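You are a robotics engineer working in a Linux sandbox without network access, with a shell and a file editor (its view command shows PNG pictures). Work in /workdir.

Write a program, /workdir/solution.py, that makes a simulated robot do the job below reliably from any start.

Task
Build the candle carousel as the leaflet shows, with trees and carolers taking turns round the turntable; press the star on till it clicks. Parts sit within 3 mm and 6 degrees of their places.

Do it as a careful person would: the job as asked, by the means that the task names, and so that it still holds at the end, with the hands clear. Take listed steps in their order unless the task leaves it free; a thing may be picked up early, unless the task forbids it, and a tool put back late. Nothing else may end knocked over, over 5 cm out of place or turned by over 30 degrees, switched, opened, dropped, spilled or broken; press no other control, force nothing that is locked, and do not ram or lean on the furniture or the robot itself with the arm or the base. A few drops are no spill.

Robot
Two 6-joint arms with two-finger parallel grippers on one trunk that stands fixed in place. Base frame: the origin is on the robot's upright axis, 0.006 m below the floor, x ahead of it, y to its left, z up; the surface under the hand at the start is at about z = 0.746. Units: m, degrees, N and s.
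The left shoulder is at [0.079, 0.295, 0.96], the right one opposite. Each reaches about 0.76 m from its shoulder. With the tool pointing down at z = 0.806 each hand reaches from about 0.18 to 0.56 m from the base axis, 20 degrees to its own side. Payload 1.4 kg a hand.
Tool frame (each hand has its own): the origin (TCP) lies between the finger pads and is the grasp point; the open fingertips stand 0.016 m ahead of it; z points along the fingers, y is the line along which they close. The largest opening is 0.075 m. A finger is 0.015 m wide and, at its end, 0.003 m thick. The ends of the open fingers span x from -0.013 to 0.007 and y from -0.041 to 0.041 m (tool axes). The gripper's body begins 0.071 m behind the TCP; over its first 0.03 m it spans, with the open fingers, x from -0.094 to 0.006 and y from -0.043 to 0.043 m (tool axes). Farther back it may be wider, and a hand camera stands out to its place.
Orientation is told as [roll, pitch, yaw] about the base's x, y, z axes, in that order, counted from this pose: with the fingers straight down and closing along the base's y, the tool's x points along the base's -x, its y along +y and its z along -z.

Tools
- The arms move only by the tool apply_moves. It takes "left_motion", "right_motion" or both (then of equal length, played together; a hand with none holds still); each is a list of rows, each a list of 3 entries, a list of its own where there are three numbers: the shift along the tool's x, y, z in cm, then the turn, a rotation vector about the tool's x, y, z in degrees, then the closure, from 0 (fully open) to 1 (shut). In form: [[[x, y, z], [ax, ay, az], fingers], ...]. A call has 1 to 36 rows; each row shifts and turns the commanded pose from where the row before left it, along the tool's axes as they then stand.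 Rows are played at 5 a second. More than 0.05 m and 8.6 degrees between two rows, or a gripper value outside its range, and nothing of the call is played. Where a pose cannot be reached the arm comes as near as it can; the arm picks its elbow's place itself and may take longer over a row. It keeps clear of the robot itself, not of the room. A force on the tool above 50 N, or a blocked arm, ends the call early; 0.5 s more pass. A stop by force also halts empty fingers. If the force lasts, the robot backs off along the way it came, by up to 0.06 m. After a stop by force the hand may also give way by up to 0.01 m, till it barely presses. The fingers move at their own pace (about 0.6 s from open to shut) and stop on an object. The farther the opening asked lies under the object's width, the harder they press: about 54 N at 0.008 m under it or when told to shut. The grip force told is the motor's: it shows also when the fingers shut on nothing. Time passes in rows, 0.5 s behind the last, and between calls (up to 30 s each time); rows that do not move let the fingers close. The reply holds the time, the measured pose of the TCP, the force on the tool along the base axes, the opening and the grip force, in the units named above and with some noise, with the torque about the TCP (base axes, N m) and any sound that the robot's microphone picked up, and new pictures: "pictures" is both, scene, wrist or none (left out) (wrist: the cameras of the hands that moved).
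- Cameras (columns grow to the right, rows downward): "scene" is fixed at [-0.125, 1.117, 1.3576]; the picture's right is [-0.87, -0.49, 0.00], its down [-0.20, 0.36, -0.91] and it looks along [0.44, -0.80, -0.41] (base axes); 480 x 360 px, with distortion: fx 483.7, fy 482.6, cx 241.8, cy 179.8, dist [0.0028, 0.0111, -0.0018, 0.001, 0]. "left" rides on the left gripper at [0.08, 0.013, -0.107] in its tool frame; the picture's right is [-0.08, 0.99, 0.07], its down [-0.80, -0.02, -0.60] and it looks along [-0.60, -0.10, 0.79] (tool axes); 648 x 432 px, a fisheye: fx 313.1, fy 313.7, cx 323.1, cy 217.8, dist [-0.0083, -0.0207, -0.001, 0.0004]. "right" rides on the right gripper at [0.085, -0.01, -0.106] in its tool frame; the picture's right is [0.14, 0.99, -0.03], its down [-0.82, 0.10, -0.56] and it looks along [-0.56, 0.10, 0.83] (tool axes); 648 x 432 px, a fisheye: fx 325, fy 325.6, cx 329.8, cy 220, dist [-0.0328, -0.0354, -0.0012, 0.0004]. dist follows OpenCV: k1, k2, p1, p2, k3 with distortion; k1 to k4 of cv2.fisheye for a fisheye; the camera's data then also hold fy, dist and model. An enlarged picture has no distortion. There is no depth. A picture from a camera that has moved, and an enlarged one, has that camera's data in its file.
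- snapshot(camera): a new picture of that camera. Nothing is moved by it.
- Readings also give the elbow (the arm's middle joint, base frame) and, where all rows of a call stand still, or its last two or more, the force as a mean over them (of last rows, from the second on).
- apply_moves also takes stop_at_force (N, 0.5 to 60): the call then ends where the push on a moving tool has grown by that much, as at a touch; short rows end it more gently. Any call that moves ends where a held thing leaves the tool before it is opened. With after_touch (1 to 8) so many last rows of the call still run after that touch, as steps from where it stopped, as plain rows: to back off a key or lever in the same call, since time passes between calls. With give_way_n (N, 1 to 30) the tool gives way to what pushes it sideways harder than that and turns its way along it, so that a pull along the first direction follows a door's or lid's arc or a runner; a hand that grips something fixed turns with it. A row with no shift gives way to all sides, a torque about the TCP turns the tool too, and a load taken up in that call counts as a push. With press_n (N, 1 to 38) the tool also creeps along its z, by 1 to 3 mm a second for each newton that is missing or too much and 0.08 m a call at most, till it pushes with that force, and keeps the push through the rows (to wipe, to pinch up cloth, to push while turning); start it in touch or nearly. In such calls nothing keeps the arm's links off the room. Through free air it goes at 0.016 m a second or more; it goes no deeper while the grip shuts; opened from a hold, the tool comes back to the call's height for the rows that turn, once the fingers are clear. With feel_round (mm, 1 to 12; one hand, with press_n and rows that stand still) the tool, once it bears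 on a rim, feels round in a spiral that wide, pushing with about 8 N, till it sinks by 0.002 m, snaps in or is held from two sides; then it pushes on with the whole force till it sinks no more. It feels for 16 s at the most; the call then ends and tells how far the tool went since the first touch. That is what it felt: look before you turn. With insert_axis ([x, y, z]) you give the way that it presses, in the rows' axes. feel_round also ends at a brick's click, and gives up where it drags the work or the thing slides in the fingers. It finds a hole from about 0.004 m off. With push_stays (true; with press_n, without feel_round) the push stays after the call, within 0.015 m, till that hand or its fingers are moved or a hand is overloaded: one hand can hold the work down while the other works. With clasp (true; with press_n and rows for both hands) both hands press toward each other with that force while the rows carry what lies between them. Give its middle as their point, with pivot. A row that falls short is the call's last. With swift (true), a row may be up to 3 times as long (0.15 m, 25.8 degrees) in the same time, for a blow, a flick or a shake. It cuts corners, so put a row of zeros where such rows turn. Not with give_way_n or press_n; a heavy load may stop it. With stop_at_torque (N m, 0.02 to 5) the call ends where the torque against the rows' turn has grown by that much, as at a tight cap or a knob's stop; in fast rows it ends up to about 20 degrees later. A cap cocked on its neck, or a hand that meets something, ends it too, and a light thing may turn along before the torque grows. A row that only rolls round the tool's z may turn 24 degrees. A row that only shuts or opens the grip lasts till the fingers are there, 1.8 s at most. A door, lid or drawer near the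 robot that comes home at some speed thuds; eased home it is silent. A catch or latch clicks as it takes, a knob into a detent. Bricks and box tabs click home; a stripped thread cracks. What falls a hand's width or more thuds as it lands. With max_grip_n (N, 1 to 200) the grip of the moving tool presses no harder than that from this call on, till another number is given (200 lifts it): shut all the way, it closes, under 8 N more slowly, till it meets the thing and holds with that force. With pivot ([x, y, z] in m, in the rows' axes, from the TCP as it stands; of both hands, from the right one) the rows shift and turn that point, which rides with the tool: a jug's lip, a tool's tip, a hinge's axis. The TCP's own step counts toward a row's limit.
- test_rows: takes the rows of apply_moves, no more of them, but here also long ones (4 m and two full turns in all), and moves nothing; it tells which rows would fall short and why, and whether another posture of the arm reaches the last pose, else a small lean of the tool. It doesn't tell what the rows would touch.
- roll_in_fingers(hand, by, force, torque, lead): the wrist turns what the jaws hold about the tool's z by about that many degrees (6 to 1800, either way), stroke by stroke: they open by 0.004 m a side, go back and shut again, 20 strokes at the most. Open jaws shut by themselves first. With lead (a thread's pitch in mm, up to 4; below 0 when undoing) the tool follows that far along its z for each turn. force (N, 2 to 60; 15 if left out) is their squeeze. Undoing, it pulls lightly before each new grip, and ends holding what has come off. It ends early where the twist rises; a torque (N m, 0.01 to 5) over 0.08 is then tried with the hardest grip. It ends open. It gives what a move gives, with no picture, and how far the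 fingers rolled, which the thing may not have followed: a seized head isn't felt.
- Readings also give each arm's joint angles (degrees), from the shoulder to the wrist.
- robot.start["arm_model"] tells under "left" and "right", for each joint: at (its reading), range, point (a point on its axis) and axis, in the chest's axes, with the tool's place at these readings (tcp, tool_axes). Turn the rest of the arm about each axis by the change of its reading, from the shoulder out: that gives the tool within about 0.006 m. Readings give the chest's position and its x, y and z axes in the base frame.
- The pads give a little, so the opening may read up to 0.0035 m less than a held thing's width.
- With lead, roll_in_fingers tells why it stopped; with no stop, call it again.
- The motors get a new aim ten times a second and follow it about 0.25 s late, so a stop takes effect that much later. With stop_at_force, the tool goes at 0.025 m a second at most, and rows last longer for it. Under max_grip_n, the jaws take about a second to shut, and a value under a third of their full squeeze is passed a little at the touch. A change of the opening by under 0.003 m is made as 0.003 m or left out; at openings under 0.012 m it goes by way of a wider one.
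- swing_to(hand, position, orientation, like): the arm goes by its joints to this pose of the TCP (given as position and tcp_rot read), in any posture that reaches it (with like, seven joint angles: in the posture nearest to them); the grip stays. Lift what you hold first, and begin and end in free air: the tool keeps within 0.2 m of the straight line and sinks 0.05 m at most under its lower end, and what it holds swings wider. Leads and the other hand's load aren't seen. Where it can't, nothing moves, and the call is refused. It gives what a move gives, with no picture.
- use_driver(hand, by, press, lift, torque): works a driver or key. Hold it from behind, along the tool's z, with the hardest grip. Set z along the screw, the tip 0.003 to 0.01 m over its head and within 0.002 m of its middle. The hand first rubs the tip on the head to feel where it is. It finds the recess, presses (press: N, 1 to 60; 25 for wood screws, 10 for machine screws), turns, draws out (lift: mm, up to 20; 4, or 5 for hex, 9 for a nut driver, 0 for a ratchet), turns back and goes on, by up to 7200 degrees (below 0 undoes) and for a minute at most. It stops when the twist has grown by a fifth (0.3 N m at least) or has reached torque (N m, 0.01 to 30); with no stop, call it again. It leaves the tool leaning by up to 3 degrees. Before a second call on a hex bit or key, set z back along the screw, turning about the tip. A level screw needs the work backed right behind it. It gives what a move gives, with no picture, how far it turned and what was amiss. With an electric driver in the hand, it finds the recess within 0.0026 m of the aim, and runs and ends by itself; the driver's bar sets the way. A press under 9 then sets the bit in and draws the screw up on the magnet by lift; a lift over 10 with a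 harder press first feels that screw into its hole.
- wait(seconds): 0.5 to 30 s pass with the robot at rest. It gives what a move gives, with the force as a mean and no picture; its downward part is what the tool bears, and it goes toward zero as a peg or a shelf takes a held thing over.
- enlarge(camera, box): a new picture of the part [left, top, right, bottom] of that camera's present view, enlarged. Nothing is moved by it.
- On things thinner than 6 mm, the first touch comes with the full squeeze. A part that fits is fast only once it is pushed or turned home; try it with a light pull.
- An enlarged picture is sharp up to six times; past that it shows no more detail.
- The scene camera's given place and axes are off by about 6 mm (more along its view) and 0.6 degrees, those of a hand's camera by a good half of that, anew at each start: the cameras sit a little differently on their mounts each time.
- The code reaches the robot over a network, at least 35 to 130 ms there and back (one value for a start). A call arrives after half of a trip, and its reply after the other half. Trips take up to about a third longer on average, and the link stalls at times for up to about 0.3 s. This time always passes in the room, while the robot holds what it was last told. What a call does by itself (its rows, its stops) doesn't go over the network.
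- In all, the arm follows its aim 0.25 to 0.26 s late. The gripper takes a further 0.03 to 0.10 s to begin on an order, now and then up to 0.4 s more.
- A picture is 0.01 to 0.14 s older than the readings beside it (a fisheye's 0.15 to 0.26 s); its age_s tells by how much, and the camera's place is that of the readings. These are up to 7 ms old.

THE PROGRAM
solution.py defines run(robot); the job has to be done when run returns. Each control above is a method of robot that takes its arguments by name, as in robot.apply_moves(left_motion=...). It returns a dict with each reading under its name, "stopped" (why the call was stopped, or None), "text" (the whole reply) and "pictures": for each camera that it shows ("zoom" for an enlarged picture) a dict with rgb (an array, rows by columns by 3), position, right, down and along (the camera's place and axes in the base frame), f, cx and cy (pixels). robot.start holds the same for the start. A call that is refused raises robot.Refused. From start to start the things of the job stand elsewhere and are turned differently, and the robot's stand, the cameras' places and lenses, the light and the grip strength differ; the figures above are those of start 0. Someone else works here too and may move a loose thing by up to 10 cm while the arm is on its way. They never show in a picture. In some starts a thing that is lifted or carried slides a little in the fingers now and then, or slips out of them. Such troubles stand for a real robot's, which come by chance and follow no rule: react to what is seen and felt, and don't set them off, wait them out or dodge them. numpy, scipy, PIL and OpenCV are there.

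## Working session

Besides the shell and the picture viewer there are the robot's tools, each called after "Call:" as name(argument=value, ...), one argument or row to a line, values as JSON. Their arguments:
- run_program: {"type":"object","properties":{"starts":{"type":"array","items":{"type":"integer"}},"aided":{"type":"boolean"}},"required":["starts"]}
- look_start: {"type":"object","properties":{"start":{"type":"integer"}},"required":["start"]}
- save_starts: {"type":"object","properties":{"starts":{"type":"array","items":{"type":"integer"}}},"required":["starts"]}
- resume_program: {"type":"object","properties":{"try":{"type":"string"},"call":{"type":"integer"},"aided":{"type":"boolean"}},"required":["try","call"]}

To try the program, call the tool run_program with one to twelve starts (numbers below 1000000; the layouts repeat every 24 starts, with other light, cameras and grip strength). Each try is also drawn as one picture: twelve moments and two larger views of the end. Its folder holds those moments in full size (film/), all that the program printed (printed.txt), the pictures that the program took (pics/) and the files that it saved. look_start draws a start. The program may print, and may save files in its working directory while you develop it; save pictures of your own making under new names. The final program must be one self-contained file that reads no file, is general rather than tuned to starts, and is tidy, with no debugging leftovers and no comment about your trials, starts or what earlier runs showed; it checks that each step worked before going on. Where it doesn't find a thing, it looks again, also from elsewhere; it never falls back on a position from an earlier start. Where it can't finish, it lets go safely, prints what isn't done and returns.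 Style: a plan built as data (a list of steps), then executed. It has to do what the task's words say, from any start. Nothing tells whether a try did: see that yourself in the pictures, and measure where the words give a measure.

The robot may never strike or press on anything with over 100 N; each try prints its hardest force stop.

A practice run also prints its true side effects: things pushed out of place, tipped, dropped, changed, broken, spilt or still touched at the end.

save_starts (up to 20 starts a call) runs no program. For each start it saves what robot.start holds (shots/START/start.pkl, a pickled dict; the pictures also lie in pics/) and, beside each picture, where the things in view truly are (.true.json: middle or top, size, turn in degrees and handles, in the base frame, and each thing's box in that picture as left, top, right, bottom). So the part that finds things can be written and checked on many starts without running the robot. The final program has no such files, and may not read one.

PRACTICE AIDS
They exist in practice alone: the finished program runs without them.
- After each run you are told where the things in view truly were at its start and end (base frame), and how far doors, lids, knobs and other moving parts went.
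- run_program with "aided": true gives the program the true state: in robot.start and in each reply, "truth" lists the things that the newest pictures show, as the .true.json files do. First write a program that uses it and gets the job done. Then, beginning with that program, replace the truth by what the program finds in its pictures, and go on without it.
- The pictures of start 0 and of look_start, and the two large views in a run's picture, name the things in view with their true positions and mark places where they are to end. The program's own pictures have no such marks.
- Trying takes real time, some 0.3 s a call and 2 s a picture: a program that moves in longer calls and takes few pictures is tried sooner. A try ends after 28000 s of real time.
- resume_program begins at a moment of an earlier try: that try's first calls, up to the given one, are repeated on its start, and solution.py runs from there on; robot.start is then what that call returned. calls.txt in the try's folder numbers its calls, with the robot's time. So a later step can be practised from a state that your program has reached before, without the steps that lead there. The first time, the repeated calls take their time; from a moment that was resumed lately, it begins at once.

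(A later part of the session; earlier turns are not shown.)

```bash
cd /workdir && cat src/h_planning.py src/i_bench.py src/k_plan.py
```

```text
# ---------------------------------------------------------------- room to move

WIDE_BERTH = 0.04
TRAVEL_GAP = 0.027
JOINT_PACE = np.array([1.6, 1.4, 1.1, 1.1, 1.2, 1.3])


class NoWay(Trouble):
    """An arm cannot get there."""


def travel_time(a, b):
    return norm((a - b) * JOINT_PACE)


def berth(body):
    """The extra distance to keep from a part that stands tall and loose."""
    tippy = body.kind in (PILLAR, SPINDLE, CANDLE) and body.parent is None and lean_of(body.world) < 45 * DEG
    return 5 * MM * tippy


class Space:
    """What an arm has to keep clear of."""

    def __init__(self, arm, floor, bodies):
        self.arm, self.floor = arm, floor
        self.bodies = [(body, berth(body), *body.bounds(berth(body))) for body in bodies]

    def gaps(self, centres, radii, limit=WIDE_BERTH):
        """The least distance, up to limit, of each set of balls from the bodies."""
        x, y, z = points = np.ascontiguousarray(centres.reshape(-1, 3).T)
        radii = np.broadcast_to(radii, centres.shape[:-1]).ravel()
        free = np.minimum(radii + limit, z - self.floor)
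        for body, extra, low, high in self.bodies:
            near = np.flatnonzero((z - free < high[2]) & (y + free > low[1]) & (y - free < high[1]))
            near = near[(x[near] + free[near] > low[0]) & (x[near] - free[near] < high[0])]
            if len(near):
                distances = body.distance(points[:, near].T, free[near] + extra)
                free[near] = np.minimum(free[near], distances - extra * ramp(distances - radii[near], -2 * MM, 8 * MM))
        return (free - radii).reshape(centres.shape[:-1]).min(-1)

    def clearance(self, joints, opening, limit=WIDE_BERTH, load=None, top=0.0):
        """The arm's least gap in each posture, with the points of a load in the tool's frame.

        The fingertips may touch a level top at the given height. The robot keeps off its own shelf by the motors'
        angles, so there has to be room by those too.
        """
        centres, radii = self.arm.balls(joints, opening, load=load)
        tips = np.flatnonzero(finger_balls(0)[:, 2] > 0)
        centres[:, tips, 2] = np.maximum(centres[:, tips, 2], top + 11 * MM)
        gaps = np.minimum(self.gaps(centres, radii, limit), self.arm.own_gap(joints))
        near = Space(None, 0, [SHELF]).gaps(centres[:, ::3], radii[::3], 0.07) < 0.06
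        if near.any():
            as_read = self.arm.balls(self.arm.motors_for(joints[near]), opening)
            gaps[near] = np.minimum(gaps[near], Space(None, 0, [SHELF]).gaps(*as_read) - 3 * MM)
        return gaps

    def waypoints(self, ends):
        """Postures that lead up or back from the two ends, and some that lie over the way between them."""
        random = np.random.default_rng(0)
        shares = np.clip(random.uniform(-0.5, 1.5, (200, 1)) + random.normal(0, 0.25, (200, 6)), 0, 1)
        lift, bend = random.uniform(0, 0.7, 200), random.uniform(-1.2, 0.6, 200)
        nodes = ends[0] + shares * (ends[1] - ends[0])
        nodes[:, 1:4] += lift[:, None] * np.c_[-np.ones(200), -bend, 1 + bend]
        up, back = (np.outer(a[1:], UP) for a in grid((0, 0.035, 0.07, 0.11, 0.16, 0.22), (0, 0.05, 0.1)))
        for tool in tool_pose(self.arm.hand, ends):
            nodes = np.r_[nodes, self.arm.solve(pose(up) @ tool @ pose(-back))[0]]
        return nodes[self.arm.solve(tool_pose(self.arm.hand, nodes))[1] > 0]

    def route(self, goal, opening, load=None):
        """Stations on a clear way from where the arm is to the goal, and for each whether the way to it is narrow."""
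        ends = np.array([self.arm.joints, goal])
        end_gaps = self.clearance(ends, opening, TRAVEL_GAP, load)

        def narrowness(path):
            """From 0 where there is all the room that is wished to 1 where there is just enough."""
            away = travel_time(path[:, None], ends)
            wished = np.minimum((end_gaps - 2 * MM + 0.04 * away).min(1), TRAVEL_GAP - MM)
            least = np.clip((end_gaps - 3.5 * MM + 0.004 * away).min(1), 4 * MM, 9 * MM)
            return ramp(self.clearance(path, opening, TRAVEL_GAP, load), wished, np.minimum(least, wished - 1.5 * MM))

        if end_gaps[1] < 0 or self.arm.solve(tool_pose(self.arm.hand, goal))[1] < 0:
            raise NoWay(f"there is no room for the {self.arm.hand} arm")
        nodes = self.waypoints(ends)
        nodes = np.r_[ends, nodes[narrowness(nodes) < 0.6]]
        costs, checked = travel_time(nodes[:, None], nodes) + 0.3 + narrowness(nodes), {}
        for _ in range(300):
            before = dijkstra(costs, indices=0, return_predecessors=True)[1]
            stations = [1]
            while stations[0] > 0:
                stations.insert(0, before[stations[0]])
            if stations[0] < 0:
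                break
            legs = list(zip(stations, stations[1:]))
            for a, b in sorted(set(legs) - set(checked)):
                path = np.linspace(nodes[a], nodes[b], int(40 * travel_time(nodes[a], nodes[b])) + 4)
                worst = checked[a, b] = narrowness(path).max()
                if worst > 0:
                    costs += 0.5 * worst * np.outer(*(np.exp(-travel_time(nodes, nodes[k]) / 0.2) for k in (a, b)))
                    costs[a, b] += 4 * worst if worst < 1 else np.inf
                    break
            else:
                return nodes[stations[1:]], np.array([checked[leg] > 0.1 for leg in legs])
        raise NoWay(f"the {self.arm.hand} arm has no clear way")

    def viewpoints(self, target, distances):
        """Clear postures in which the camera has a target beside the fingers."""
        yaw, tilt, distance = grid(np.arange(-180, 180, 15) * DEG, np.arange(-10, 71, 10) * DEG, distances)
        tools = hand_pose(target, yaw, tilt)
        tools = tools @ pose(-place(self.arm.mount, np.outer(distance, unit([0, -0.3, 1]))))
        joints, room = self.arm.solve(tools)
        good = np.flatnonzero(room > 0.06)
        good = good[self.clearance(joints[good], WIDEST) > 0.03]
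        return joints[good]


# ---------------------------------------------------------------- grips

SPINS = np.arange(0, 360, 15) * DEG
FINGER_ROOM = 11 * MM


class Grips:
    """The grips of a hold: for each style and each spin of the hand, the tool's pose in the part's frame."""

    def __init__(self, kind, hold, scale, tilts=range(-176, 181, 8)):
        sways = np.array([0, -8, 8, -16, 16] if hold.endwise else [0]) * DEG
        height, reach, tilt, sway = grid(np.array(hold.heights) * MM * scale, (5 * MM, 11.5 * MM), np.radians(tilts), sways)
        hands = hand_pose((0, 0, 0), 0.0, tilt) @ pose(rotation=turn(np.outer(sway, (1, 0, 0))))
        hands = hands @ pose(np.outer(reach, -UP) + (MM, 0, 0))
        self.hold, self.width, self.body = hold, hold.width * MM * scale, Body(None, kind.solids, scale)
        self.tools = pose(np.outer(height, UP))[:, None] @ pitched(90 * DEG * hold.endwise) @ spun(SPINS) @ hands[:, None]
        balls = np.r_[finger_balls(round(self.width / MM) + 6), HAND_BALLS + (0, 0, 0, 5 * MM)]
        own_gaps = Space(None, -1, [self.body]).gaps(place(self.tools, balls[:, :3]), balls[:, 3])
        misfits = np.where(own_gaps > MM, 0, np.inf)
        if hold.facings:
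            askew = np.abs(wrap(SPINS - hold.facings[0] * DEG, np.pi))
            misfits = np.where(np.isin(np.rint(SPINS / DEG) % 180, hold.facings), 2 * askew, np.inf)
        styles = 0.2 * (height != height[0]) + 60 * reach + np.minimum(0.4 * tilt ** 2, 1) + 3 * np.abs(sway)
        self.costs = styles[:, None] + misfits

    def costs_at(self, space, frame, lift, allowed=True):
        """What it costs to come to each grip of the part at a pose, and to lift it from there."""
        tools, top = frame @ self.tools, place(frame, self.body.hull())[:, 2].min() * (lean_of(frame) > 45 * DEG)
        tips = [(x, side * (self.width + FINGER_ROOM) / 2, 16 * MM) for x in (-5 * MM, 6 * MM) for side in (-1, 1)]
        depths = np.maximum(top - place(tools, tips)[..., 2].min(-1), 0)
        allowed = allowed & (depths < 4 * MM) & np.isfinite(self.costs) & (tools[..., 2, 2] < 0.3)
        tools, costs = tools[allowed], np.full(allowed.shape, np.inf)
        stations = [tools @ pose(-UP * share * self.hold.stand_off) for share in (0, 1, 0.2, 0.45, 0.7)]
        stations += [shifted(tools, share * lift * UP) for share in (0.4, 1)]
        joints, room = space.arm.solve(np.array(stations))
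        gaps = np.where(room.min(0) > 0.03, 15 * MM, 0)
        for posture, spare in zip(joints, np.array([0, 6, 0, 1, 3, 0, 2]) * MM):
            still = gaps > 0
            if still.any():
                clear = space.clearance(posture[still], self.width + FINGER_ROOM, 15 * MM + spare, top=top)
                gaps[still] = np.minimum(gaps[still], clear - spare)
        strain = 0.08 / np.maximum(room.min(0), 0.01) + 0.3 * joints[0, :, 4] ** 2 + 0.05 * joints[0, :, 5] ** 2
        costs[allowed] = np.where(gaps > 0, (5 * MM / (gaps + MM)) ** 2 + strain + 0.3 * depths[allowed] / MM, np.inf)
        return costs


grips_for = lru_cache(None)(Grips)


def spins_apart(spacing):
    """For each spin, the spins that differ from it by a multiple of spacing; 0 stands for any."""
    step = max(1, round(spacing / SPINS[1]))
    return (np.arange(len(SPINS))[:, None] + np.arange(0, len(SPINS), step)) % len(SPINS)


# ---------------------------------------------------------------- getting to know the bench

ROUND_THE_BASE = [box((125, 900), (-900, 900), (0, 170), spun(angle)) for angle in np.arange(4) * 90 * DEG]
LEAFLET = [Block([(x, y, z) for y in (-340, 340) for x, z in ((135, 0), (600, 0), (190, 300), (600, 300))])]


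class Bench:
    """The arms and all that is known about the things on the table."""

    def __init__(self, robot):
        self.arms = [Arm(robot, hand) for hand in HANDS]
        self.calibrated, self.table, self.scale, self.zone = False, 0.74, 1.0, pose()
        self.base = Body(BASE, BASE.solids, local=pose((0.48, 0, self.table)))
        self.things, self.boards = [], np.zeros((0, 3))
        self.keep_out = [Body(None, [box((0, 1000), (-800, 800), (700, 915))])]

    def other(self, arm):
        return self.arms[arm is self.arms[0]]

    def built(self):
        """The base and what has been put on it."""
        return [thing for thing in self.things if self.base in thing.chain()]

    def loose(self):
        return [thing for thing in self.things if thing.parent is None and thing.kind in KIT]

    def space(self, arm, without=(), alone=False, also=()):
        bodies = [thing for thing in self.things if thing not in without and thing is not arm.held] + list(also)
        return Space(arm, self.table, bodies + self.keep_out + [SHELF] + ([] if alone else [self.other(arm).bulk()]))

    def picture(self, arm, points=None):
        picture, other = arm.picture(points), self.other(arm)
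        picture.screens += [other.bulk(), gripper(other.tool, other.opening)]
        return picture

    def spots(self, spacing):
        """Places on the table where parts may be."""
        x, y = grid(np.arange(-0.3, 0.12, spacing), np.arange(-0.55, 0.55, spacing))
        return place(self.zone, np.c_[x, y, 0 * x])

    def travel(self, arm, goal):
        stations, narrow = self.space(arm).route(goal, max(arm.opening, arm.asked_opening), arm.load())
        arm.drift = np.zeros(6)
        arm.follow(stations, np.where(narrow, 0.09, 0.22 if arm.held is None else 0.16))

    def travel_with_priority(self, arm, goals):
        """Go to the first of these postures; the other arm makes way for all of them. Tells whether it had to."""
        other = self.other(arm)
        if Space(arm, 0, [other.bulk()]).gaps(*arm.balls(goals, WIDEST, load=arm.load())).min() > 25 * MM:
            with suppress(NoWay):
                self.travel(arm, goals[0])
                return False
        rests = other.rests()
        gaps = Space(other, 0, arm.sweep(goals)).gaps(*other.balls(rests, WIDEST), 2 * WIDE_BERTH)
        self.travel(other, rests[gaps.round(3).argmax()])
        self.travel(arm, goals[0])
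        return True

    def stand_by(self, arm, opening=WIDEST):
        if travel_time(arm.rests(), arm.joints).min() > 0.1:
            self.travel(arm, arm.rests()[0])
        if arm.held is None and arm.asked_opening != opening:
            arm.set_fingers(opening)

    def take_view(self, arm, target, distances, rate, also=()):
        """Take an arm to the view of a target that is rated best."""
        joints = self.space(arm, also=also).viewpoints(target, distances)
        merits = np.array([rate(arm.outlook(Frame(tool)), posture)
                           for posture, tool in zip(joints, tool_pose(arm.hand, joints))])
        for k in np.argsort(0.15 * travel_time(joints, arm.joints) - merits)[:6]:
            with suppress(NoWay):
                self.travel(arm, joints[k])
                return arm.set_fingers(WIDEST) if arm.asked_opening < WIDEST else None
        raise NoWay(f"the {arm.hand} arm has no place to look from")

    def view_from_elsewhere(self, arm, target, earlier):
        """Take the arm to a view of the target in a posture that differs from the earlier ones."""
        def rate(outlook, posture):
            way = outlook.camera.position - target
            novelty = min([2.2] + [travel_time(posture, before) for before in earlier])
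            return novelty + 4 * outlook.shows(around, [blocker]).mean() + 5 * min(unit(way)[2], 0.7) - 4 * norm(way)

        blocker, around = self.other(arm).bulk(), target + np.r_[ring_of(6, 0.07), [0 * UP]]
        self.take_view(arm, target, np.arange(0.2, 0.5, 0.04), rate)

    def find_mount(self, arm):
        """Find where the camera sits by the look of the fingers."""
        picture = arm.picture(place(arm.tool.world, np.array([(0, -45, 35), (0, 45, 35), (6, 0, -50)]) * MM))
        fingers = Body(None, picture.screens[0].solids[:4], parent=arm.tool)
        picture.screens = []
        fit = Fit([picture], [fingers], {picture.camera: leeway(picture.camera, 3.5 * MM, 0.3 * DEG)})
        fit.seek(picture, [fingers], 9 * MM).settle(4 * MM, 3 * MM, 2 * MM, 1 * MM, 0.5 * MM)
        if fit.support(fingers) > 0.3:
            arm.mount = picture.camera.local
        return fit.support(fingers)

    def sight_base(self, arm, reach):
        """The base's pose in the camera's frame, as if of nominal size, or None."""
        base = Body(BASE, BASE.solids, self.scale, self.base.world)
        picture = arm.picture(base.point(ring_of(8, 125) + 15 * UP))
        fit = Fit([picture], [base], {base: leeway(base, 10 * MM, 3 * DEG)}, [self.other(arm).bulk()])
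        fit.seek(picture, [base], reach).settle(6 * MM, 4 * MM, 3 * MM, 2 * MM, MM, MM)
        if fit.support(base) > 0.45:
            seen = inverse(picture.camera.world) @ base.world
            return arm, arm.motors - arm.play_taken, pose(seen[:3, 3] / self.scale, seen[:3, :3])
        return None

    def calibrate(self, sightings, mounts):
        """Find the joints' errors, the kit's size and the base's place that explain the sightings."""
        def adopt(values):
            for arm, mount, own in zip(self.arms, mounts, values[5:].reshape(2, -1)):
                arm.errors = USUAL_ERRORS + own[:8] * ERROR_SPREAD
                arm.mount = nudged(pose(), own[8:] * np.repeat([0.6 * MM, 0.35 * DEG], 3)) @ mount
            self.scale = self.base.scale = 1 + 0.05 * values[4]
            self.table = 0.74 + 0.012 * values[2]
            self.base.world = pose((*values[:2], self.table)) @ spun(10 * values[3])

        def misfit(values):
            adopt(values)
            twists = []
            for arm, motors, seen in sightings:
                camera = tool_pose(arm.hand, motors + arm.slack(motors)) @ arm.mount
                base = camera @ pose(seen[:3, 3] * self.scale, seen[:3, :3])
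                twists += [(base[:3, 3] - self.base.position) / MM, base[:2, 2] / (0.25 * DEG),
                           [wrap(yaw_of(base) - 10 * values[3], BASE.period) / (0.25 * DEG)]]
            return np.concatenate(twists + [values])

        guess = np.r_[self.base.position[:2], 0, yaw_of(self.base.world) / 10, np.zeros(29)]
        result = least_squares(misfit, guess, method="lm", max_nfev=4 * 34)
        adopt(result.x)
        for arm in self.arms:
            arm.refresh()
        return result.fun

    def get_bearings(self):
        """Find the base, and learn from views of it where the hands and their cameras truly are."""
        for arm in self.arms:
            self.stand_by(arm, 0.03)
        for arm in self.arms:
            self.find_mount(arm)
        mounts, sightings = [arm.mount for arm in self.arms], []
        for arm in self.arms[::-1]:
            self.stand_by(self.other(arm))
            postures, count = [], 0
            while count < 5:
                if len(postures) > 10:
                    raise Trouble("the base was not found")
                if postures:
                    aside = np.array([0.03, 0.13 * (-1) ** len(postures), 0]) * (count < 3)
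                    self.view_from_elsewhere(arm, self.base.position + aside, postures)
                postures.append(arm.joints)
                if not count and spot_base(arm.picture(), self.base) < FAINTLY_SEEN:
                    continue
                sighting = self.sight_base(arm, 30 * MM)
                if sighting:
                    count += 1
                    sightings.append(sighting)
                    self.calibrate(sightings, mounts)
                if count > 2:
                    self.zone = pose(self.base.position) @ spun(wrap(yaw_of(self.base.world), BASE.period))
                    self.keep_out = [Body(None, solids, local=self.zone) for solids in (LEAFLET, ROUND_THE_BASE)]
                    self.things = [self.base]
        self.base.world, self.calibrated = self.zone, True

    def find_base_again(self):
        """Find the base anew; what is on it goes with it."""
        base, postures = self.base, []
        for arm in self.arms * 2:
            probe = Body(BASE, BASE.solids, self.scale, pose((*base.position[:2], self.table)))
            self.stand_by(self.other(arm))
            self.view_from_elsewhere(arm, probe.position, postures)
            postures.append(arm.joints)
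            if spot_base(self.picture(arm), probe) >= FAINTLY_SEEN:
                yaw = yaw_of(base.world) + wrap(yaw_of(probe.world) - yaw_of(base.world), BASE.period)
                base.world = pose((*probe.position[:2], self.table)) @ spun(yaw)
                picture = self.picture(arm, base.point(octagon(110)))
                loose = {base: leeway(base, (8 * MM, 8 * MM, 0), (0, 0, 3 * DEG)), arm.tool: leeway(arm.tool, MM, 0.3 * DEG)}
                fit = Fit([picture], [base], loose, self.things).seek(picture, [base], 15 * MM)
                if fit.settle(6 * MM, 4 * MM, 3 * MM, 2 * MM, MM).support(base) > 0.45:
                    return
        raise Trouble("the base was not found")

    def look_over(self, points, pictures):
        """Add the picture that adds most to what the earlier ones show of these points."""
        def quality(picture):
            ways = picture.camera.position - points
            steepness = ramp(unit(ways)[:, 2], 0.3, 0.6) * (1 - 0.5 * ramp(unit(ways)[:, 2], 0.9, 1))
            return picture.shows(points, blockers) * ramp(norm(ways), 0.6, 0.25) * steepness, unit(ways)

        def rate(outlook, _):
            worth, ways = quality(outlook)
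            for before, old_ways in earlier:
                worth = worth * (1 - before * ramp(norm(ways - old_ways), 0.7, 0))
            return 8 * np.average(worth, weights=need * near)

        blockers = [thing for thing in self.things if thing.kind is not RACK]
        earlier = [quality(picture) for picture in pictures]
        need = np.prod([np.ones(len(points))] + [1 - 0.7 * worth for worth, _ in earlier], 0)
        close = np.exp(-(cdist(points, points) / 0.2) ** 2)
        near = close[np.argmax(close @ need)]
        target = np.average(points, 0, need * near)
        for arm in sorted(self.arms, key=lambda each: norm(SHOULDER[each.hand] - target)):
            if self.other(arm).bulk().distance(target + 0.15 * UP[None], np.ones(1)) < 0.15:
                self.stand_by(self.other(arm))
            with suppress(NoWay):
                self.take_view(arm, target, (0.25, 0.31, 0.38), rate)
                return pictures.append(self.picture(arm))
        raise NoWay("there is no place to look from")

    def missing(self):
        kinds = [thing.kind for thing in self.things]
        return [kind for kind, count in KIT.items() for _ in range(count - kinds.count(kind))]

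    def take_stock(self):
        """Look the table over till every part that is not built in has been found."""
        def likely(places, effort):
            """At every other try, just the places near where missing parts were last known to be."""
            lost = [hint.middle[:2] for hint in hints if hint not in self.things and hint.kind in self.missing()]
            apart = cdist(places[:, :2], lost).min(1) if lost and effort % 2 else np.zeros(len(places))
            return places[apart < apart.min() + 0.09 + 0.02 * effort]

        pictures, hints, doubts = [], self.loose(), []
        self.things = [thing for thing in self.things if thing not in hints]
        self.keep_out += hints
        x, y, z = grid(np.arange(-0.24, 0.07, 0.06), np.arange(-0.45, 0.46, 0.06), (0.02, 0.09))
        points, spots = place(self.zone, np.c_[x, y, z]), self.spots(3 * MM)
        for side in [y > 0.1] * 4 + [np.abs(y) < 0.1] * 2 * bool(hints) + [y < -0.1] * 2:
            self.look_over(points[side], pictures)
        radii = norm(self.base.own(spots))
        spots[:, 2] += np.select([(radii < 0.047) & bool(self.seated), radii < 0.1], [36 * self.scale, 17], 4) * MM
        for effort, least in enumerate(np.linspace(CLEARLY_SEEN, BARELY_SEEN, 7)):
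            if not any(thing.kind is RACK for thing in self.things):
                self.things += find_rack(pictures, self.spots(3 * MM), self.scale)
            sightings = find_parts(pictures, self.missing(), self.things, [h for h in hints if h not in self.things],
                                   likely(spots, effort), self.scale, doubts, effort)
            self.things += [sighting.body for sighting in sightings if sighting.merit > least]
            note("stock", len(pictures), [(s.body.kind.name, round(s.merit, 2)) for s in sightings if s.merit < .8 or least < .75], len(self.missing()))
            if not self.missing():
                break
            doubts = [sighting.body for sighting in sightings if sighting.merit <= least]
            if doubts:
                around = np.r_[ring_of(4, 0.02), ring_of(4, 0.02) + 0.03 * UP]
                self.look_over(np.concatenate([doubt.middle + around for doubt in doubts]), pictures)
            for _ in range((len(doubts) < len(self.missing())) * (1 + bool(hints))):
                self.look_over(likely(points, effort + 1), pictures)
        else:
            name = self.missing()[0].name
            for hint in hints:
                self.things += [hint] * (hint not in self.things and hint.kind in self.missing())
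            raise Trouble(f"the {name} was not found")
        del self.keep_out[1:]
        spots = self.spots(8 * MM)
        amount, seen = np.sum([picture.sample("warm", spots) for picture in pictures], 0)
        self.boards = spots[(amount > 0.75 * seen) & (norm(spots - self.base.position) > 0.125)]

    def look_at(self, arm, part):
        """Learn from close by where the hand is among the things, and just how a part lies."""
        whole = self.picture(arm)
        near = [thing for thing in self.things if norm(thing.middle - part.middle) < 0.25
                and share_in_sight(whole, thing, self.things) > 0.2]
        if part not in near:
            raise Trouble(f"the {part.kind.name} is out of sight")
        loose = {thing: leeway(thing, 1.5 * MM, 0) for thing in near if thing.parent is None and thing.kind is not RACK}
        fit = Fit([whole], near, {arm.tool: leeway(arm.tool, 4 * MM, 0.6 * DEG), **loose}, self.things)
        before = arm.tool.world  # dev
        fit.seek(whole, near, 14 * MM).settle(4 * MM, 3 * MM, 2 * MM, 1.5 * MM)
        note("  near", [(t.kind.name[:3], fit.support(t), paint_score([whole], t.kind.marks, t.world[None], t.scale)[0]) for t in near if share_in_sight(whole, t, self.things) > 0.7 and (fit.support(t) < t.kind.contrast or paint_score([whole], t.kind.marks, t.world[None], t.scale)[0] < .15)])
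        for thing in near:
            if thing in self.loose() and fit.misses(thing):
                raise Trouble(f"the {thing.kind.name} has been moved")
        arm.trust_tool()
        close = self.picture(arm, part.hull())
        upright = lean_of(part.world) < 8 * DEG and part.kind not in (TURNTABLE, CROSS, FAN)
        angles = np.array([0.7, 0.7, 5 * bool(part.kind.period)] if upright else [4, 4, 5]) * DEG
        was = part.world  # dev
        fit = Fit([close], [part], {part: leeway(part, (3 * MM, 3 * MM, 2 * MM), angles, part.middle)}, self.things)
        fit.seek(close, [part], 7 * MM).settle(3 * MM, 2 * MM, 1.5 * MM, MM, 0.7 * MM)
        note("look", part.kind.name, "tool", twist_between(before, arm.tool.world) / UNITS, "part", twist_between(was, part.world) / UNITS, fit.support(part))
        if fit.support(part) < 0.3 + 0.4 * part.kind.contrast:
            raise Trouble(f"the {part.kind.name} is not where it was")


# ---------------------------------------------------------------- the plan

@dataclass
class Step:
    """A step of the job. Its action leaves out whatever is done already, so the plan can be gone through again."""
    name: str
    action: callable
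    seats: tuple = ()


TOP = Seat(STAR, FAN, 33 * UP, (7.8,), 45 * DEG, lean=15 * DEG)
PLAN = [
    Step("free the hands", Builder.empty_hands),
    Step("find the base", Builder.locate_base),
    Step("find the parts", Builder.take_stock),
    Step("set out the base", Builder.set_out_base),
    Step("set the turntable in the bearing", Builder.fill, [Seat(TURNTABLE, BASE, 18.6 * UP, (11.7,), 90 * DEG)]),
    Step("put carolers and trees on the pegs in turns", Builder.fill,
         [Seat(kind, TURNTABLE, peg + 18 * UP, (8,)) for kind, peg in zip((CAROLER, TREE) * 2, PEGS)]),
    Step("stand the pillars in the sockets", Builder.fill, [Seat(PILLAR, BASE, at + 18.2 * UP, (13.2,)) for at in SOCKETS]),
    Step("lay the cross on the pillars", Builder.fill, [Seat(CROSS, BASE, 132.8 * UP, (13.2,), 90 * DEG)]),
    Step("lower the spindle through the cross", Builder.fill, [Seat(SPINDLE, BASE, 36.9 * UP, (119.6, 23.7))]),
    Step("stand the candles in the cups", Builder.fill, [Seat(CANDLE, BASE, at + 18.8 * UP, (12.7,)) for at in CUPS]),
    Step("put the fan on the spindle", Builder.fill, [Seat(FAN, SPINDLE, 140 * UP, (15.8,), 45 * DEG)]),
    Step("put the star on the fan", Builder.fill, [TOP]),
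    Step("press the star on till it clicks", Builder.press_star, [TOP]),
    Step("look the carousel over", Builder.approve),
    Step("take the hands clear", Builder.empty_hands),
]
FRUITLESS_ROUNDS = 4


def carry_out(builder, steps, mishaps):
    """Do the steps in their order till one fails; gives those that are not done."""
    for index, step in enumerate(steps):
        try:
            step.action(builder, *step.seats)
        except mishaps as mishap:
            print(f"Could not {step.name}: {mishap}.")
            note("TROUBLE", step.name, ":", mishap)
            checkpoint(builder)
            return steps[index:]
    return []


def run(robot):
    builder, mishaps = Builder(robot), (Trouble, robot.Refused)
    builder = RESUMED or builder  # dev
    fruitless, most_seated = 0, 0
    while fruitless < FRUITLESS_ROUNDS:
        undone = carry_out(builder, PLAN, mishaps)
        if not undone:
            return print("The carousel is built.")
        fruitless = 0 if len(builder.seated) > most_seated else fruitless + 1
        most_seated = max(most_seated, len(builder.seated))
    carry_out(builder, PLAN[-1:], mishaps)
    print("Not done: " + "; ".join(step.name for step in undone) + ".")
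```

```bash
cd /workdir && cat src/f_arms.py src/a_geometry.py src/b_arm.py
```

```text
# ---------------------------------------------------------------- the arms

WIDEST = 0.075
FINGER = np.array([[16, -5.3, 0, 3], [-8.2, -26.8, 0.6, 6.7], [-55, -66, 3.6, 25.7], [-66, -96, 3.6, 28]])
HAND_BALLS = np.array([(x, y, -80, 17) for x in (-4, -24, -44, -64, -84) for y in (-33, -11, 11, 33)]
                      + [(-44, 0, z, 36) for z in (-105, -135, -165, -195)]
                      + [(x, 0, -115, 13) for x in (0, 15, 30, 45, 60)]) * MM
LINK_BALLS = {0: [(0, 0, -60, 50), (10, 0, 0, 55)],
              1: [(0, 0, 55, 45), (0, 0, 110, 42), (0, 0, 160, 42), (0, 0, 210, 45), (0, 0, 264, 55)],
              2: [(x, 0, 60, 45) for x in (45, 95, 145, 195, 245)],
              3: [(40, 0, -20, 40), (68, 0, -74, 48)]}
PALM = box((-98, 10), (-70, 70), (-100, -60))
SHELF = Body(None, [box((-80, 160), (-432, 432), (798, 862))])
STIFFNESS = np.array([80, 80, 80, 10, 10, 10])
FRICTION = np.array([0.15, 0.32, 0.22, 0.18, 0.21, 0.15]) * DEG
BACKLASH = np.array([0.14, 0, 0, 0, 0.07, 0.1]) * DEG
TOUCH = 3.0
USUAL_ERRORS = np.array([0, 0, 0, 0, 0, 0, 0.8, 0.15]) * DEG
ERROR_SPREAD = np.array([0.5, 0.6, 0.8, 2.2, 2, 1.5, 0.4, 0.15]) * DEG


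@lru_cache(64)
def finger_solids(opening_mm):
    """The fingers' three pieces each; the rows of FINGER are z, rear x, inner y and outer y."""
    return [Block([(x, side * (opening_mm / 2 + y), z) for z, rear, *faces in rows for x in (rear, 6.5) for y in faces])
            for rows in zip(FINGER, FINGER[1:]) for side in (-1, 1)]


@lru_cache(64)
def finger_balls(opening_mm):
    balls = []
    for z in (13.5, 8, 2, -5, -13, -22, -33, -46, -62):
        rear, inner, outer = (np.interp(-z, -FINGER[:, 0], column) for column in FINGER.T[1:])
        radius = (outer - inner) / 2 + 0.8
        for x in np.linspace(rear + 0.7 * radius, 6.5 - 0.7 * radius, int((6.5 - rear) / (radius + 5)) + 1):
            balls += [(x, side * (opening_mm + inner + outer) / 2, z, radius) for side in (-1, 1)]
    return np.array(balls) * MM


def gripper(tool, opening):
    return Body(None, finger_solids(round(opening / MM, 1)) + [PALM], parent=tool)


class Arm:
    """One arm: its readings, its commands, and where its tool truly is.

    Joint angles are true ones unless they are called the motors'.
    """

    def __init__(self, robot, hand):
        self.robot, self.hand = robot, hand
        self.errors, self.drift = USUAL_ERRORS.copy(), np.zeros(6)
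        self.held, self.grasp, self.heard = None, pose(), ""
        self.play_taken, self.strain = np.zeros((2, 6))
        self.motors = self.motors_in(robot.start)
        self.read(robot.start)
        self.aim, self.asked_opening = self.motors, self.opening
        self.camera_data = robot.start["pictures"][hand]
        self.mount = inverse(tool_pose(hand, self.motors)) @ camera_pose(self.camera_data)

    def slack(self, motors):
        """What the true joint angles have over the motors': offsets and the wrist's droop."""
        result = np.zeros_like(motors) + self.errors[:6] + self.drift
        result[..., 3] -= self.errors[6] * np.sin(motors[..., 1:4].sum(-1))
        result[..., 4] -= self.errors[7] * np.tanh(motors[..., 4] / 0.15)
        return result

    def motors_in(self, reply):
        axes = Rotation.from_euler("xyz", reply[f"{self.hand}_tcp_rot"], degrees=True).as_matrix() @ FINGERS_DOWN
        return joints_for(self.hand, pose(reply[f"{self.hand}_position"], axes))[0]

    def note_motors(self, motors):
        self.play_taken = np.clip(self.play_taken + motors - self.motors, -BACKLASH, BACKLASH)
        self.motors = motors

    def read(self, reply):
        self.note_motors(self.motors_in(reply))
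        self.opening = reply[f"{self.hand}_opening"]
        self.force = np.array(reply[f"{self.hand}_contact_force"])
        self.refresh()

    def refresh(self):
        self.joints = self.motors + self.slack(self.motors) - self.play_taken
        self.tool = Frame(tool_pose(self.hand, self.joints))
        if self.held:
            self.held.parent = self.tool

    def trust_tool(self):
        """Take the tool's frame, as a fit has left it, to be true."""
        joints = joints_for(self.hand, self.tool.world)[0]
        self.drift, self.joints = self.drift + joints - self.joints, joints

    def solve(self, tools):
        """Joint angles for tool poses, and the room (rad) that is left to the end of the arm's range."""
        joints, stretch = joints_for(self.hand, tools)
        motors = joints - self.slack(joints)
        room = np.minimum(motors - JOINT_RANGE[:, 0], JOINT_RANGE[:, 1] - motors).min(-1)
        return joints, np.minimum(room, stretch)

    def hand_balls(self, opening):
        camera = np.r_[place(self.mount, [0, 0, -0.012]), 0.026]
        return np.r_[finger_balls(round(opening / MM)), HAND_BALLS, [camera]]

    def balls(self, joints, opening, links=(2, 3), load=None):
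        """Centres and radii of balls round the hand, these links, and points of a load in the tool's frame."""
        frames = forward(self.hand, joints)
        sets = [(6, self.hand_balls(opening))] + [(k, np.array(LINK_BALLS[k]) * MM) for k in links]
        if load is not None:
            sets.append((6, np.c_[load, np.full(len(load), 2 * MM)]))
        centres = np.concatenate([place(frames[..., k, :, :], balls[:, :3]) for k, balls in sets], -2)
        return centres, np.concatenate([balls[:, 3] for _, balls in sets])

    def own_gap(self, joints):
        """How far the fingertips and the camera stay from the arm's own foot and upper arm."""
        frames = forward(self.hand, joints)
        tips = place(frames[..., 6, :, :], [self.mount[:3, 3], (0, 0.03, 0), (0, -0.03, 0)])
        gaps = []
        for k in (0, 1):
            balls = np.array(LINK_BALLS[k]) * MM
            centres = place(frames[..., k, :, :], balls[:, :3])
            gaps.append((norm(tips[..., None, :] - centres[..., None, :, :]) - balls[:, 3]).min((-1, -2)))
        return np.minimum(*gaps) - 0.03

    def bulk(self, joints=None, opening=None):
        joints = self.joints if joints is None else joints
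        return Body(None, [Balls(*self.balls(joints, opening or self.opening, LINK_BALLS))])

    def load(self):
        return None if self.held is None else place(self.held.local, self.held.skeleton())

    def sweep(self, goals):
        """Bodies that stand for the room that the arm needs at these postures and on its way to the first."""
        way = np.linspace(self.joints, goals[0], 4)
        raised = self.solve(shifted(tool_pose(self.hand, way), 0.09 * UP))[0]
        return [self.bulk(joints, WIDEST) for joints in np.r_[goals[1:], way, raised]]

    def rests(self):
        """Postures to wait in, each farther out to the side than the one before."""
        side = np.sign(SHOULDER[self.hand][1])
        first = self.solve(hand_pose((0.34, side * 0.3, 1.01), -side * 35 * DEG, 20 * DEG))[0]
        return first + np.outer((0, 25 * DEG, 50 * DEG), (side, 0, 0, 0, 0, 0))

    def outlook(self, tool):
        """A stand-in for the picture that the camera takes with the open hand at this frame."""
        return Picture(self.camera_data, Frame(self.mount, tool), [gripper(tool, WIDEST), SHELF])

    def picture(self, points=None):
        """A picture from the hand's camera; with points, an enlarged one that just takes them in."""
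        whole = self.outlook(self.tool)
        if points is None:
            data = self.robot.snapshot(camera=self.hand)["pictures"][self.hand]
        else:
            pixels = np.clip(whole.pixels(points), 0, whole.size)
            side = int(np.clip(np.ptp(pixels, axis=0).max() + 30, 108, 360))
            corner = np.clip((pixels.max(0) + pixels.min(0) - side) / 2, 0, whole.size - 1 - side).astype(int)
            window = [*corner.tolist(), *(corner + side).tolist()]
            data = self.robot.enlarge(camera=self.hand, box=window)["pictures"]["zoom"]
        return Picture(data, whole.camera, [gripper(self.tool, self.opening), SHELF])

    def send(self, aims, openings):
        """Play one call's rows. Rows count from the last aim, so what is taken for that is corrected afterwards."""
        tools = tool_pose(self.hand, np.r_[[self.aim], aims])
        rows = [[(100 * step[:3, 3]).tolist(), (turn_of(step[:3, :3]) / DEG).tolist(), float(ramp(opening, WIDEST, 0))]
                for step, opening in zip(inverse(tools[:-1]) @ tools[1:], openings)]
        reply = self.robot.apply_moves(**{f"{self.hand}_motion": rows})
        for aim in aims - self.strain:
            self.note_motors(np.clip(self.motors, aim - FRICTION, aim + FRICTION))
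        expected, force = tool_pose(self.hand, self.motors), self.force
        self.read(reply)
        self.heard += str(reply.get("heard") or "")
        if reply["stopped"]:
            self.aim, self.strain = self.motors, np.zeros(6)
            raise Trouble(f"the {self.hand} arm was {reply['stopped']}")
        surprise = twist_between(expected, tool_pose(self.hand, self.motors)) * (norm([force, self.force]).max() < TOUCH)
        gains = np.maximum(np.repeat([0.25, 0.12], 3), ramp(norm(surprise[:3]), 5 * MM, 12 * MM))
        self.aim = joints_for(self.hand, nudged(tools[-1], gains * surprise))[0]

    def play(self, targets, last_opening=None):
        """Take the motors to these angles, a row each, with aims that make up for friction and backlash."""
        aims, lead = [self.aim], 0
        for target, before in zip(targets, [self.motors - self.play_taken, *targets]):
            lead = np.clip(lead + (target - before) / (0.12 * DEG), -1, 1)
            aim = target + self.strain + lead * (FRICTION + BACKLASH) + (1 - np.abs(lead)) * self.play_taken
            aims += list(np.linspace(aims[-1], aim, 2 + int(self.lengths([aims[-1], aim])[0] / 0.048))[1:])
        openings = [self.asked_opening] * len(aims)
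        if last_opening is not None:
            self.asked_opening = openings[-1] = last_opening
        for first in range(1, len(aims), 36):
            self.send(np.array(aims[first:first + 36]), openings[first:first + 36])

    def lengths(self, path):
        """The length of each step of a path of joint angles, with turns counted as lengths too."""
        tools = tool_pose(self.hand, path)
        steps = inverse(tools[:-1]) @ tools[1:]
        return np.maximum(norm(steps[:, :3, 3]), 0.34 * norm(turn_of(steps[:, :3, :3])))

    def follow(self, legs, speeds):
        """Go along legs of joint angles, each begun and ended gently."""
        targets = [self.motors - self.play_taken]
        for leg, speed in zip(legs, speeds):
            corners = np.r_[targets[-1:], self.motors_for(np.atleast_2d(leg))]
            fine = np.concatenate([np.linspace(a, b, 12) for a, b in zip(corners, corners[1:])])
            rows = np.r_[0, np.cumsum(self.lengths(fine) / (speed / 5) + 1e-9)]
            shares = np.r_[0.45, np.ones(int(np.ceil(max(rows[-1] - 0.9, 0)))), 0.45]
            marks = np.cumsum(shares) * rows[-1] / shares.sum()
            targets += list(np.stack([np.interp(marks, rows, column) for column in fine.T], 1))
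        self.play(targets[1:] + targets[-1:])

    def motors_for(self, joints):
        return joints - self.slack(joints - self.slack(joints))

    def glide(self, goal, speed=0.06):
        """Take the tool along a straight line to a pose."""
        twist = twist_between(self.tool.world, goal)
        tools = np.array([nudged(self.tool.world, share * twist) for share in np.linspace(0.125, 1, 8)])
        self.follow([self.solve(tools)[0]], [speed])

    def miss(self, goal, points):
        """How far points of the tool are from where they would be at the goal; heights count less."""
        return norm((place(goal, points) - place(self.tool.world, points)) * [1, 1, 0.4]).max()

    def home_in(self, goal, points=(0, 0, 0), tolerance=MM, tries=4):
        """Aim anew till these points of the tool are where they would be at the goal."""
        for _ in range(tries):
            if self.miss(goal, points) > tolerance:
                self.play([self.motors_for(self.solve(goal)[0])] * 2)

    def bear(self, force, point):
        """From the next move on, wind the joints' springs up so that they exert a force at a point."""
        self.strain = jacobian(self.hand, self.joints, point)[:3].T @ force / STIFFNESS

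    def set_fingers(self, opening):
        """Stop pushing on what the hand touches, and then move the fingers."""
        self.strain = np.zeros(6)
        self.play([self.motors - self.play_taken] * 3, opening)
import itertools
from contextlib import suppress
from dataclasses import dataclass, replace
from functools import lru_cache

import cv2
import numpy as np
from scipy.optimize import least_squares
from scipy.sparse.csgraph import dijkstra
from scipy.spatial import ConvexHull
from scipy.spatial.distance import cdist
from scipy.spatial.transform import Rotation

MM = 0.001
DEG = np.pi / 180
UP = np.array([0.0, 0.0, 1.0])
HANDS = ("left", "right")
FINGERS_DOWN = np.diag([-1.0, 1.0, -1.0])


class Trouble(Exception):
    """A step did not work."""


# ---------------------------------------------------------------- geometry

def unit(v):
    v = np.asarray(v, float)
    return v / (np.linalg.norm(v, axis=-1, keepdims=True) + 1e-12)


def norm(v):
    return np.linalg.norm(v, axis=-1)


def turn(rotvec):
    rotvec = np.asarray(rotvec, float)
    return cv2.Rodrigues(rotvec)[0] if rotvec.ndim == 1 else Rotation.from_rotvec(rotvec).as_matrix()


def turn_of(matrix):
    return Rotation.from_matrix(matrix).as_rotvec()


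def turn_onto(a, b):
    """The shortest rotation that takes direction a to direction b."""
    axis = np.cross(a, b)
    return turn(unit(axis) * np.arctan2(norm(axis), np.dot(a, b)))


def pose(position=(0, 0, 0), rotation=np.eye(3)):
    result = np.zeros(np.broadcast_shapes(np.shape(position)[:-1], np.shape(rotation)[:-2]) + (4, 4))
    result[..., :3, :3], result[..., :3, 3], result[..., 3, 3] = rotation, position, 1
    return result


def inverse(frame):
    return np.linalg.inv(frame)


def place(frame, points):
    origin = frame[:3, 3] if frame.ndim == 2 else frame[..., None, :3, 3]
    return np.asarray(points, float) @ frame[..., :3, :3].swapaxes(-1, -2) + origin


def shifted(frame, shift):
    return pose(frame[..., :3, 3] + shift, frame[..., :3, :3])


def nudged(frame, twist):
    """The frame shifted by twist[:3] and turned about its own origin by twist[3:]."""
    return pose(frame[:3, 3] + twist[:3], turn(twist[3:]) @ frame[:3, :3])


def twist_between(a, b):
    return np.r_[b[:3, 3] - a[:3, 3], turn_of(b[:3, :3] @ a[:3, :3].T)]


def lean_of(frame):
    return np.arccos(np.clip(frame[..., 2, 2], -1, 1))


def yaw_of(frame):
    level = turn_onto(frame[:3, 2], UP) @ frame[:3, 0]
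    return np.arctan2(level[1], level[0])


def heading(angle):
    return np.stack([np.cos(angle), np.sin(angle), np.zeros_like(angle)], -1)


def wrap(angle, period=2 * np.pi):
    return (angle + period / 2) % period - period / 2


def spun(angle):
    return pose(rotation=turn(np.multiply.outer(angle, UP)))


def pitched(angle):
    return pose(rotation=turn(np.multiply.outer(angle, [0, 1, 0])))


def hand_pose(position, yaw, tilt):
    """The tool with its fingers leaning by tilt from straight down, toward the heading yaw."""
    return pose(position) @ spun(yaw) @ pitched(-tilt) @ pose(rotation=FINGERS_DOWN)


def grid(*values):
    """All combinations of the values, as one array for each."""
    return [a.ravel() for a in np.meshgrid(*values, indexing="ij")]


def ramp(value, zero, one):
    return np.clip((value - zero) / (one - zero), 0, 1)


def peaks(points, scores, apart, count):
    """Indices of the best scores whose points keep apart from each other."""
    scores, found = scores.copy(), []
    while len(found) < count and len(scores) and scores.max() > -np.inf:
        found.append(int(scores.argmax()))
        scores[norm(points - points[found[-1]]) < apart] = -np.inf
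    return found


# ---------------------------------------------------------------- arm kinematics

SHOULDER = {"left": np.array([0.06, 0.3, 0.96]), "right": np.array([0.06, -0.3, 0.96])}
JOINT_AXES = np.eye(3)[[2, 1, 1, 1, 0, 2]]
LINKS = np.array([[20, 0, 0], [0, 0, 264], [245, 0, 60], [0, 0, -74], [0, 0, 0], [-44, 0, -166.3]]) * MM
WRIST = -LINKS[3:].sum(0) @ FINGERS_DOWN
JOINT_RANGE = np.array([[-148, 148], [-88, 118], [-88, 85], [-178, -2], [-88, 88], [-118, 118]]) * DEG


def forward(hand, joints):
    """The six joint frames and, last, the tool's pose."""
    joints = np.asarray(joints, float)
    frame, frames = pose(SHOULDER[hand]), []
    for k, (axis, link) in enumerate(zip(JOINT_AXES, LINKS)):
        skew, angle = np.pad(np.cross(np.eye(3), axis), (0, 1)), joints[..., k, None, None]
        frames.append(frame @ (np.eye(4) + np.sin(angle) * skew + (1 - np.cos(angle)) * (skew @ skew)))
        frame = frames[-1] @ pose(link)
    return np.stack(frames + [frame @ pose(rotation=FINGERS_DOWN)], -3)


def tool_pose(hand, joints):
    return forward(hand, joints)[..., 6, :, :]


def jacobian(hand, joints, point):
    """The twist at a point of the tool for a turn of each joint, as columns."""
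    frames = forward(hand, joints)[:6]
    axes = np.einsum("jab,jb->ja", frames[:, :3, :3], JOINT_AXES)
    return np.c_[np.cross(axes, point - frames[:, :3, 3]), axes].T


def joints_for(hand, tools):
    """Elbow-up joint angles for tool poses, and a measure of how far the arm stays from full stretch."""
    axes = tools[..., :3, :3] @ FINGERS_DOWN
    wrist = tools[..., :3, 3] - axes @ LINKS[5] - SHOULDER[hand]
    swing = np.arctan2(wrist[..., 1], wrist[..., 0])
    out, side = heading(swing), heading(swing + np.pi / 2)
    back = axes[..., 2]
    pitch = np.arctan2((back * out).sum(-1), back[..., 2])
    roll = -np.arcsin(np.clip((back * side).sum(-1), -1, 1))
    ahead = out * np.cos(pitch)[..., None] - UP * np.sin(pitch)[..., None]
    spin = np.arctan2(-(ahead * axes[..., 1]).sum(-1), (ahead * axes[..., 0]).sum(-1))
    far = norm(wrist[..., :2]) - LINKS[0, 0] - LINKS[3, 2] * np.sin(pitch)
    high = wrist[..., 2] - LINKS[3, 2] * np.cos(pitch)
    upper, fore = norm(LINKS[1]), norm(LINKS[2])
    cosine = (far ** 2 + high ** 2 - upper ** 2 - fore ** 2) / (2 * upper * fore)
    bend = np.arccos(np.clip(cosine, -1, 1))
    lift = np.arctan2(far, high) - np.arctan2(fore * np.sin(bend), upper + fore * np.cos(bend))
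    elbow = bend - np.arctan2(LINKS[2, 0], LINKS[2, 2])
    return np.stack([swing, lift, elbow, pitch - lift - elbow, roll, spin], -1), (0.95 - cosine) * 2
```

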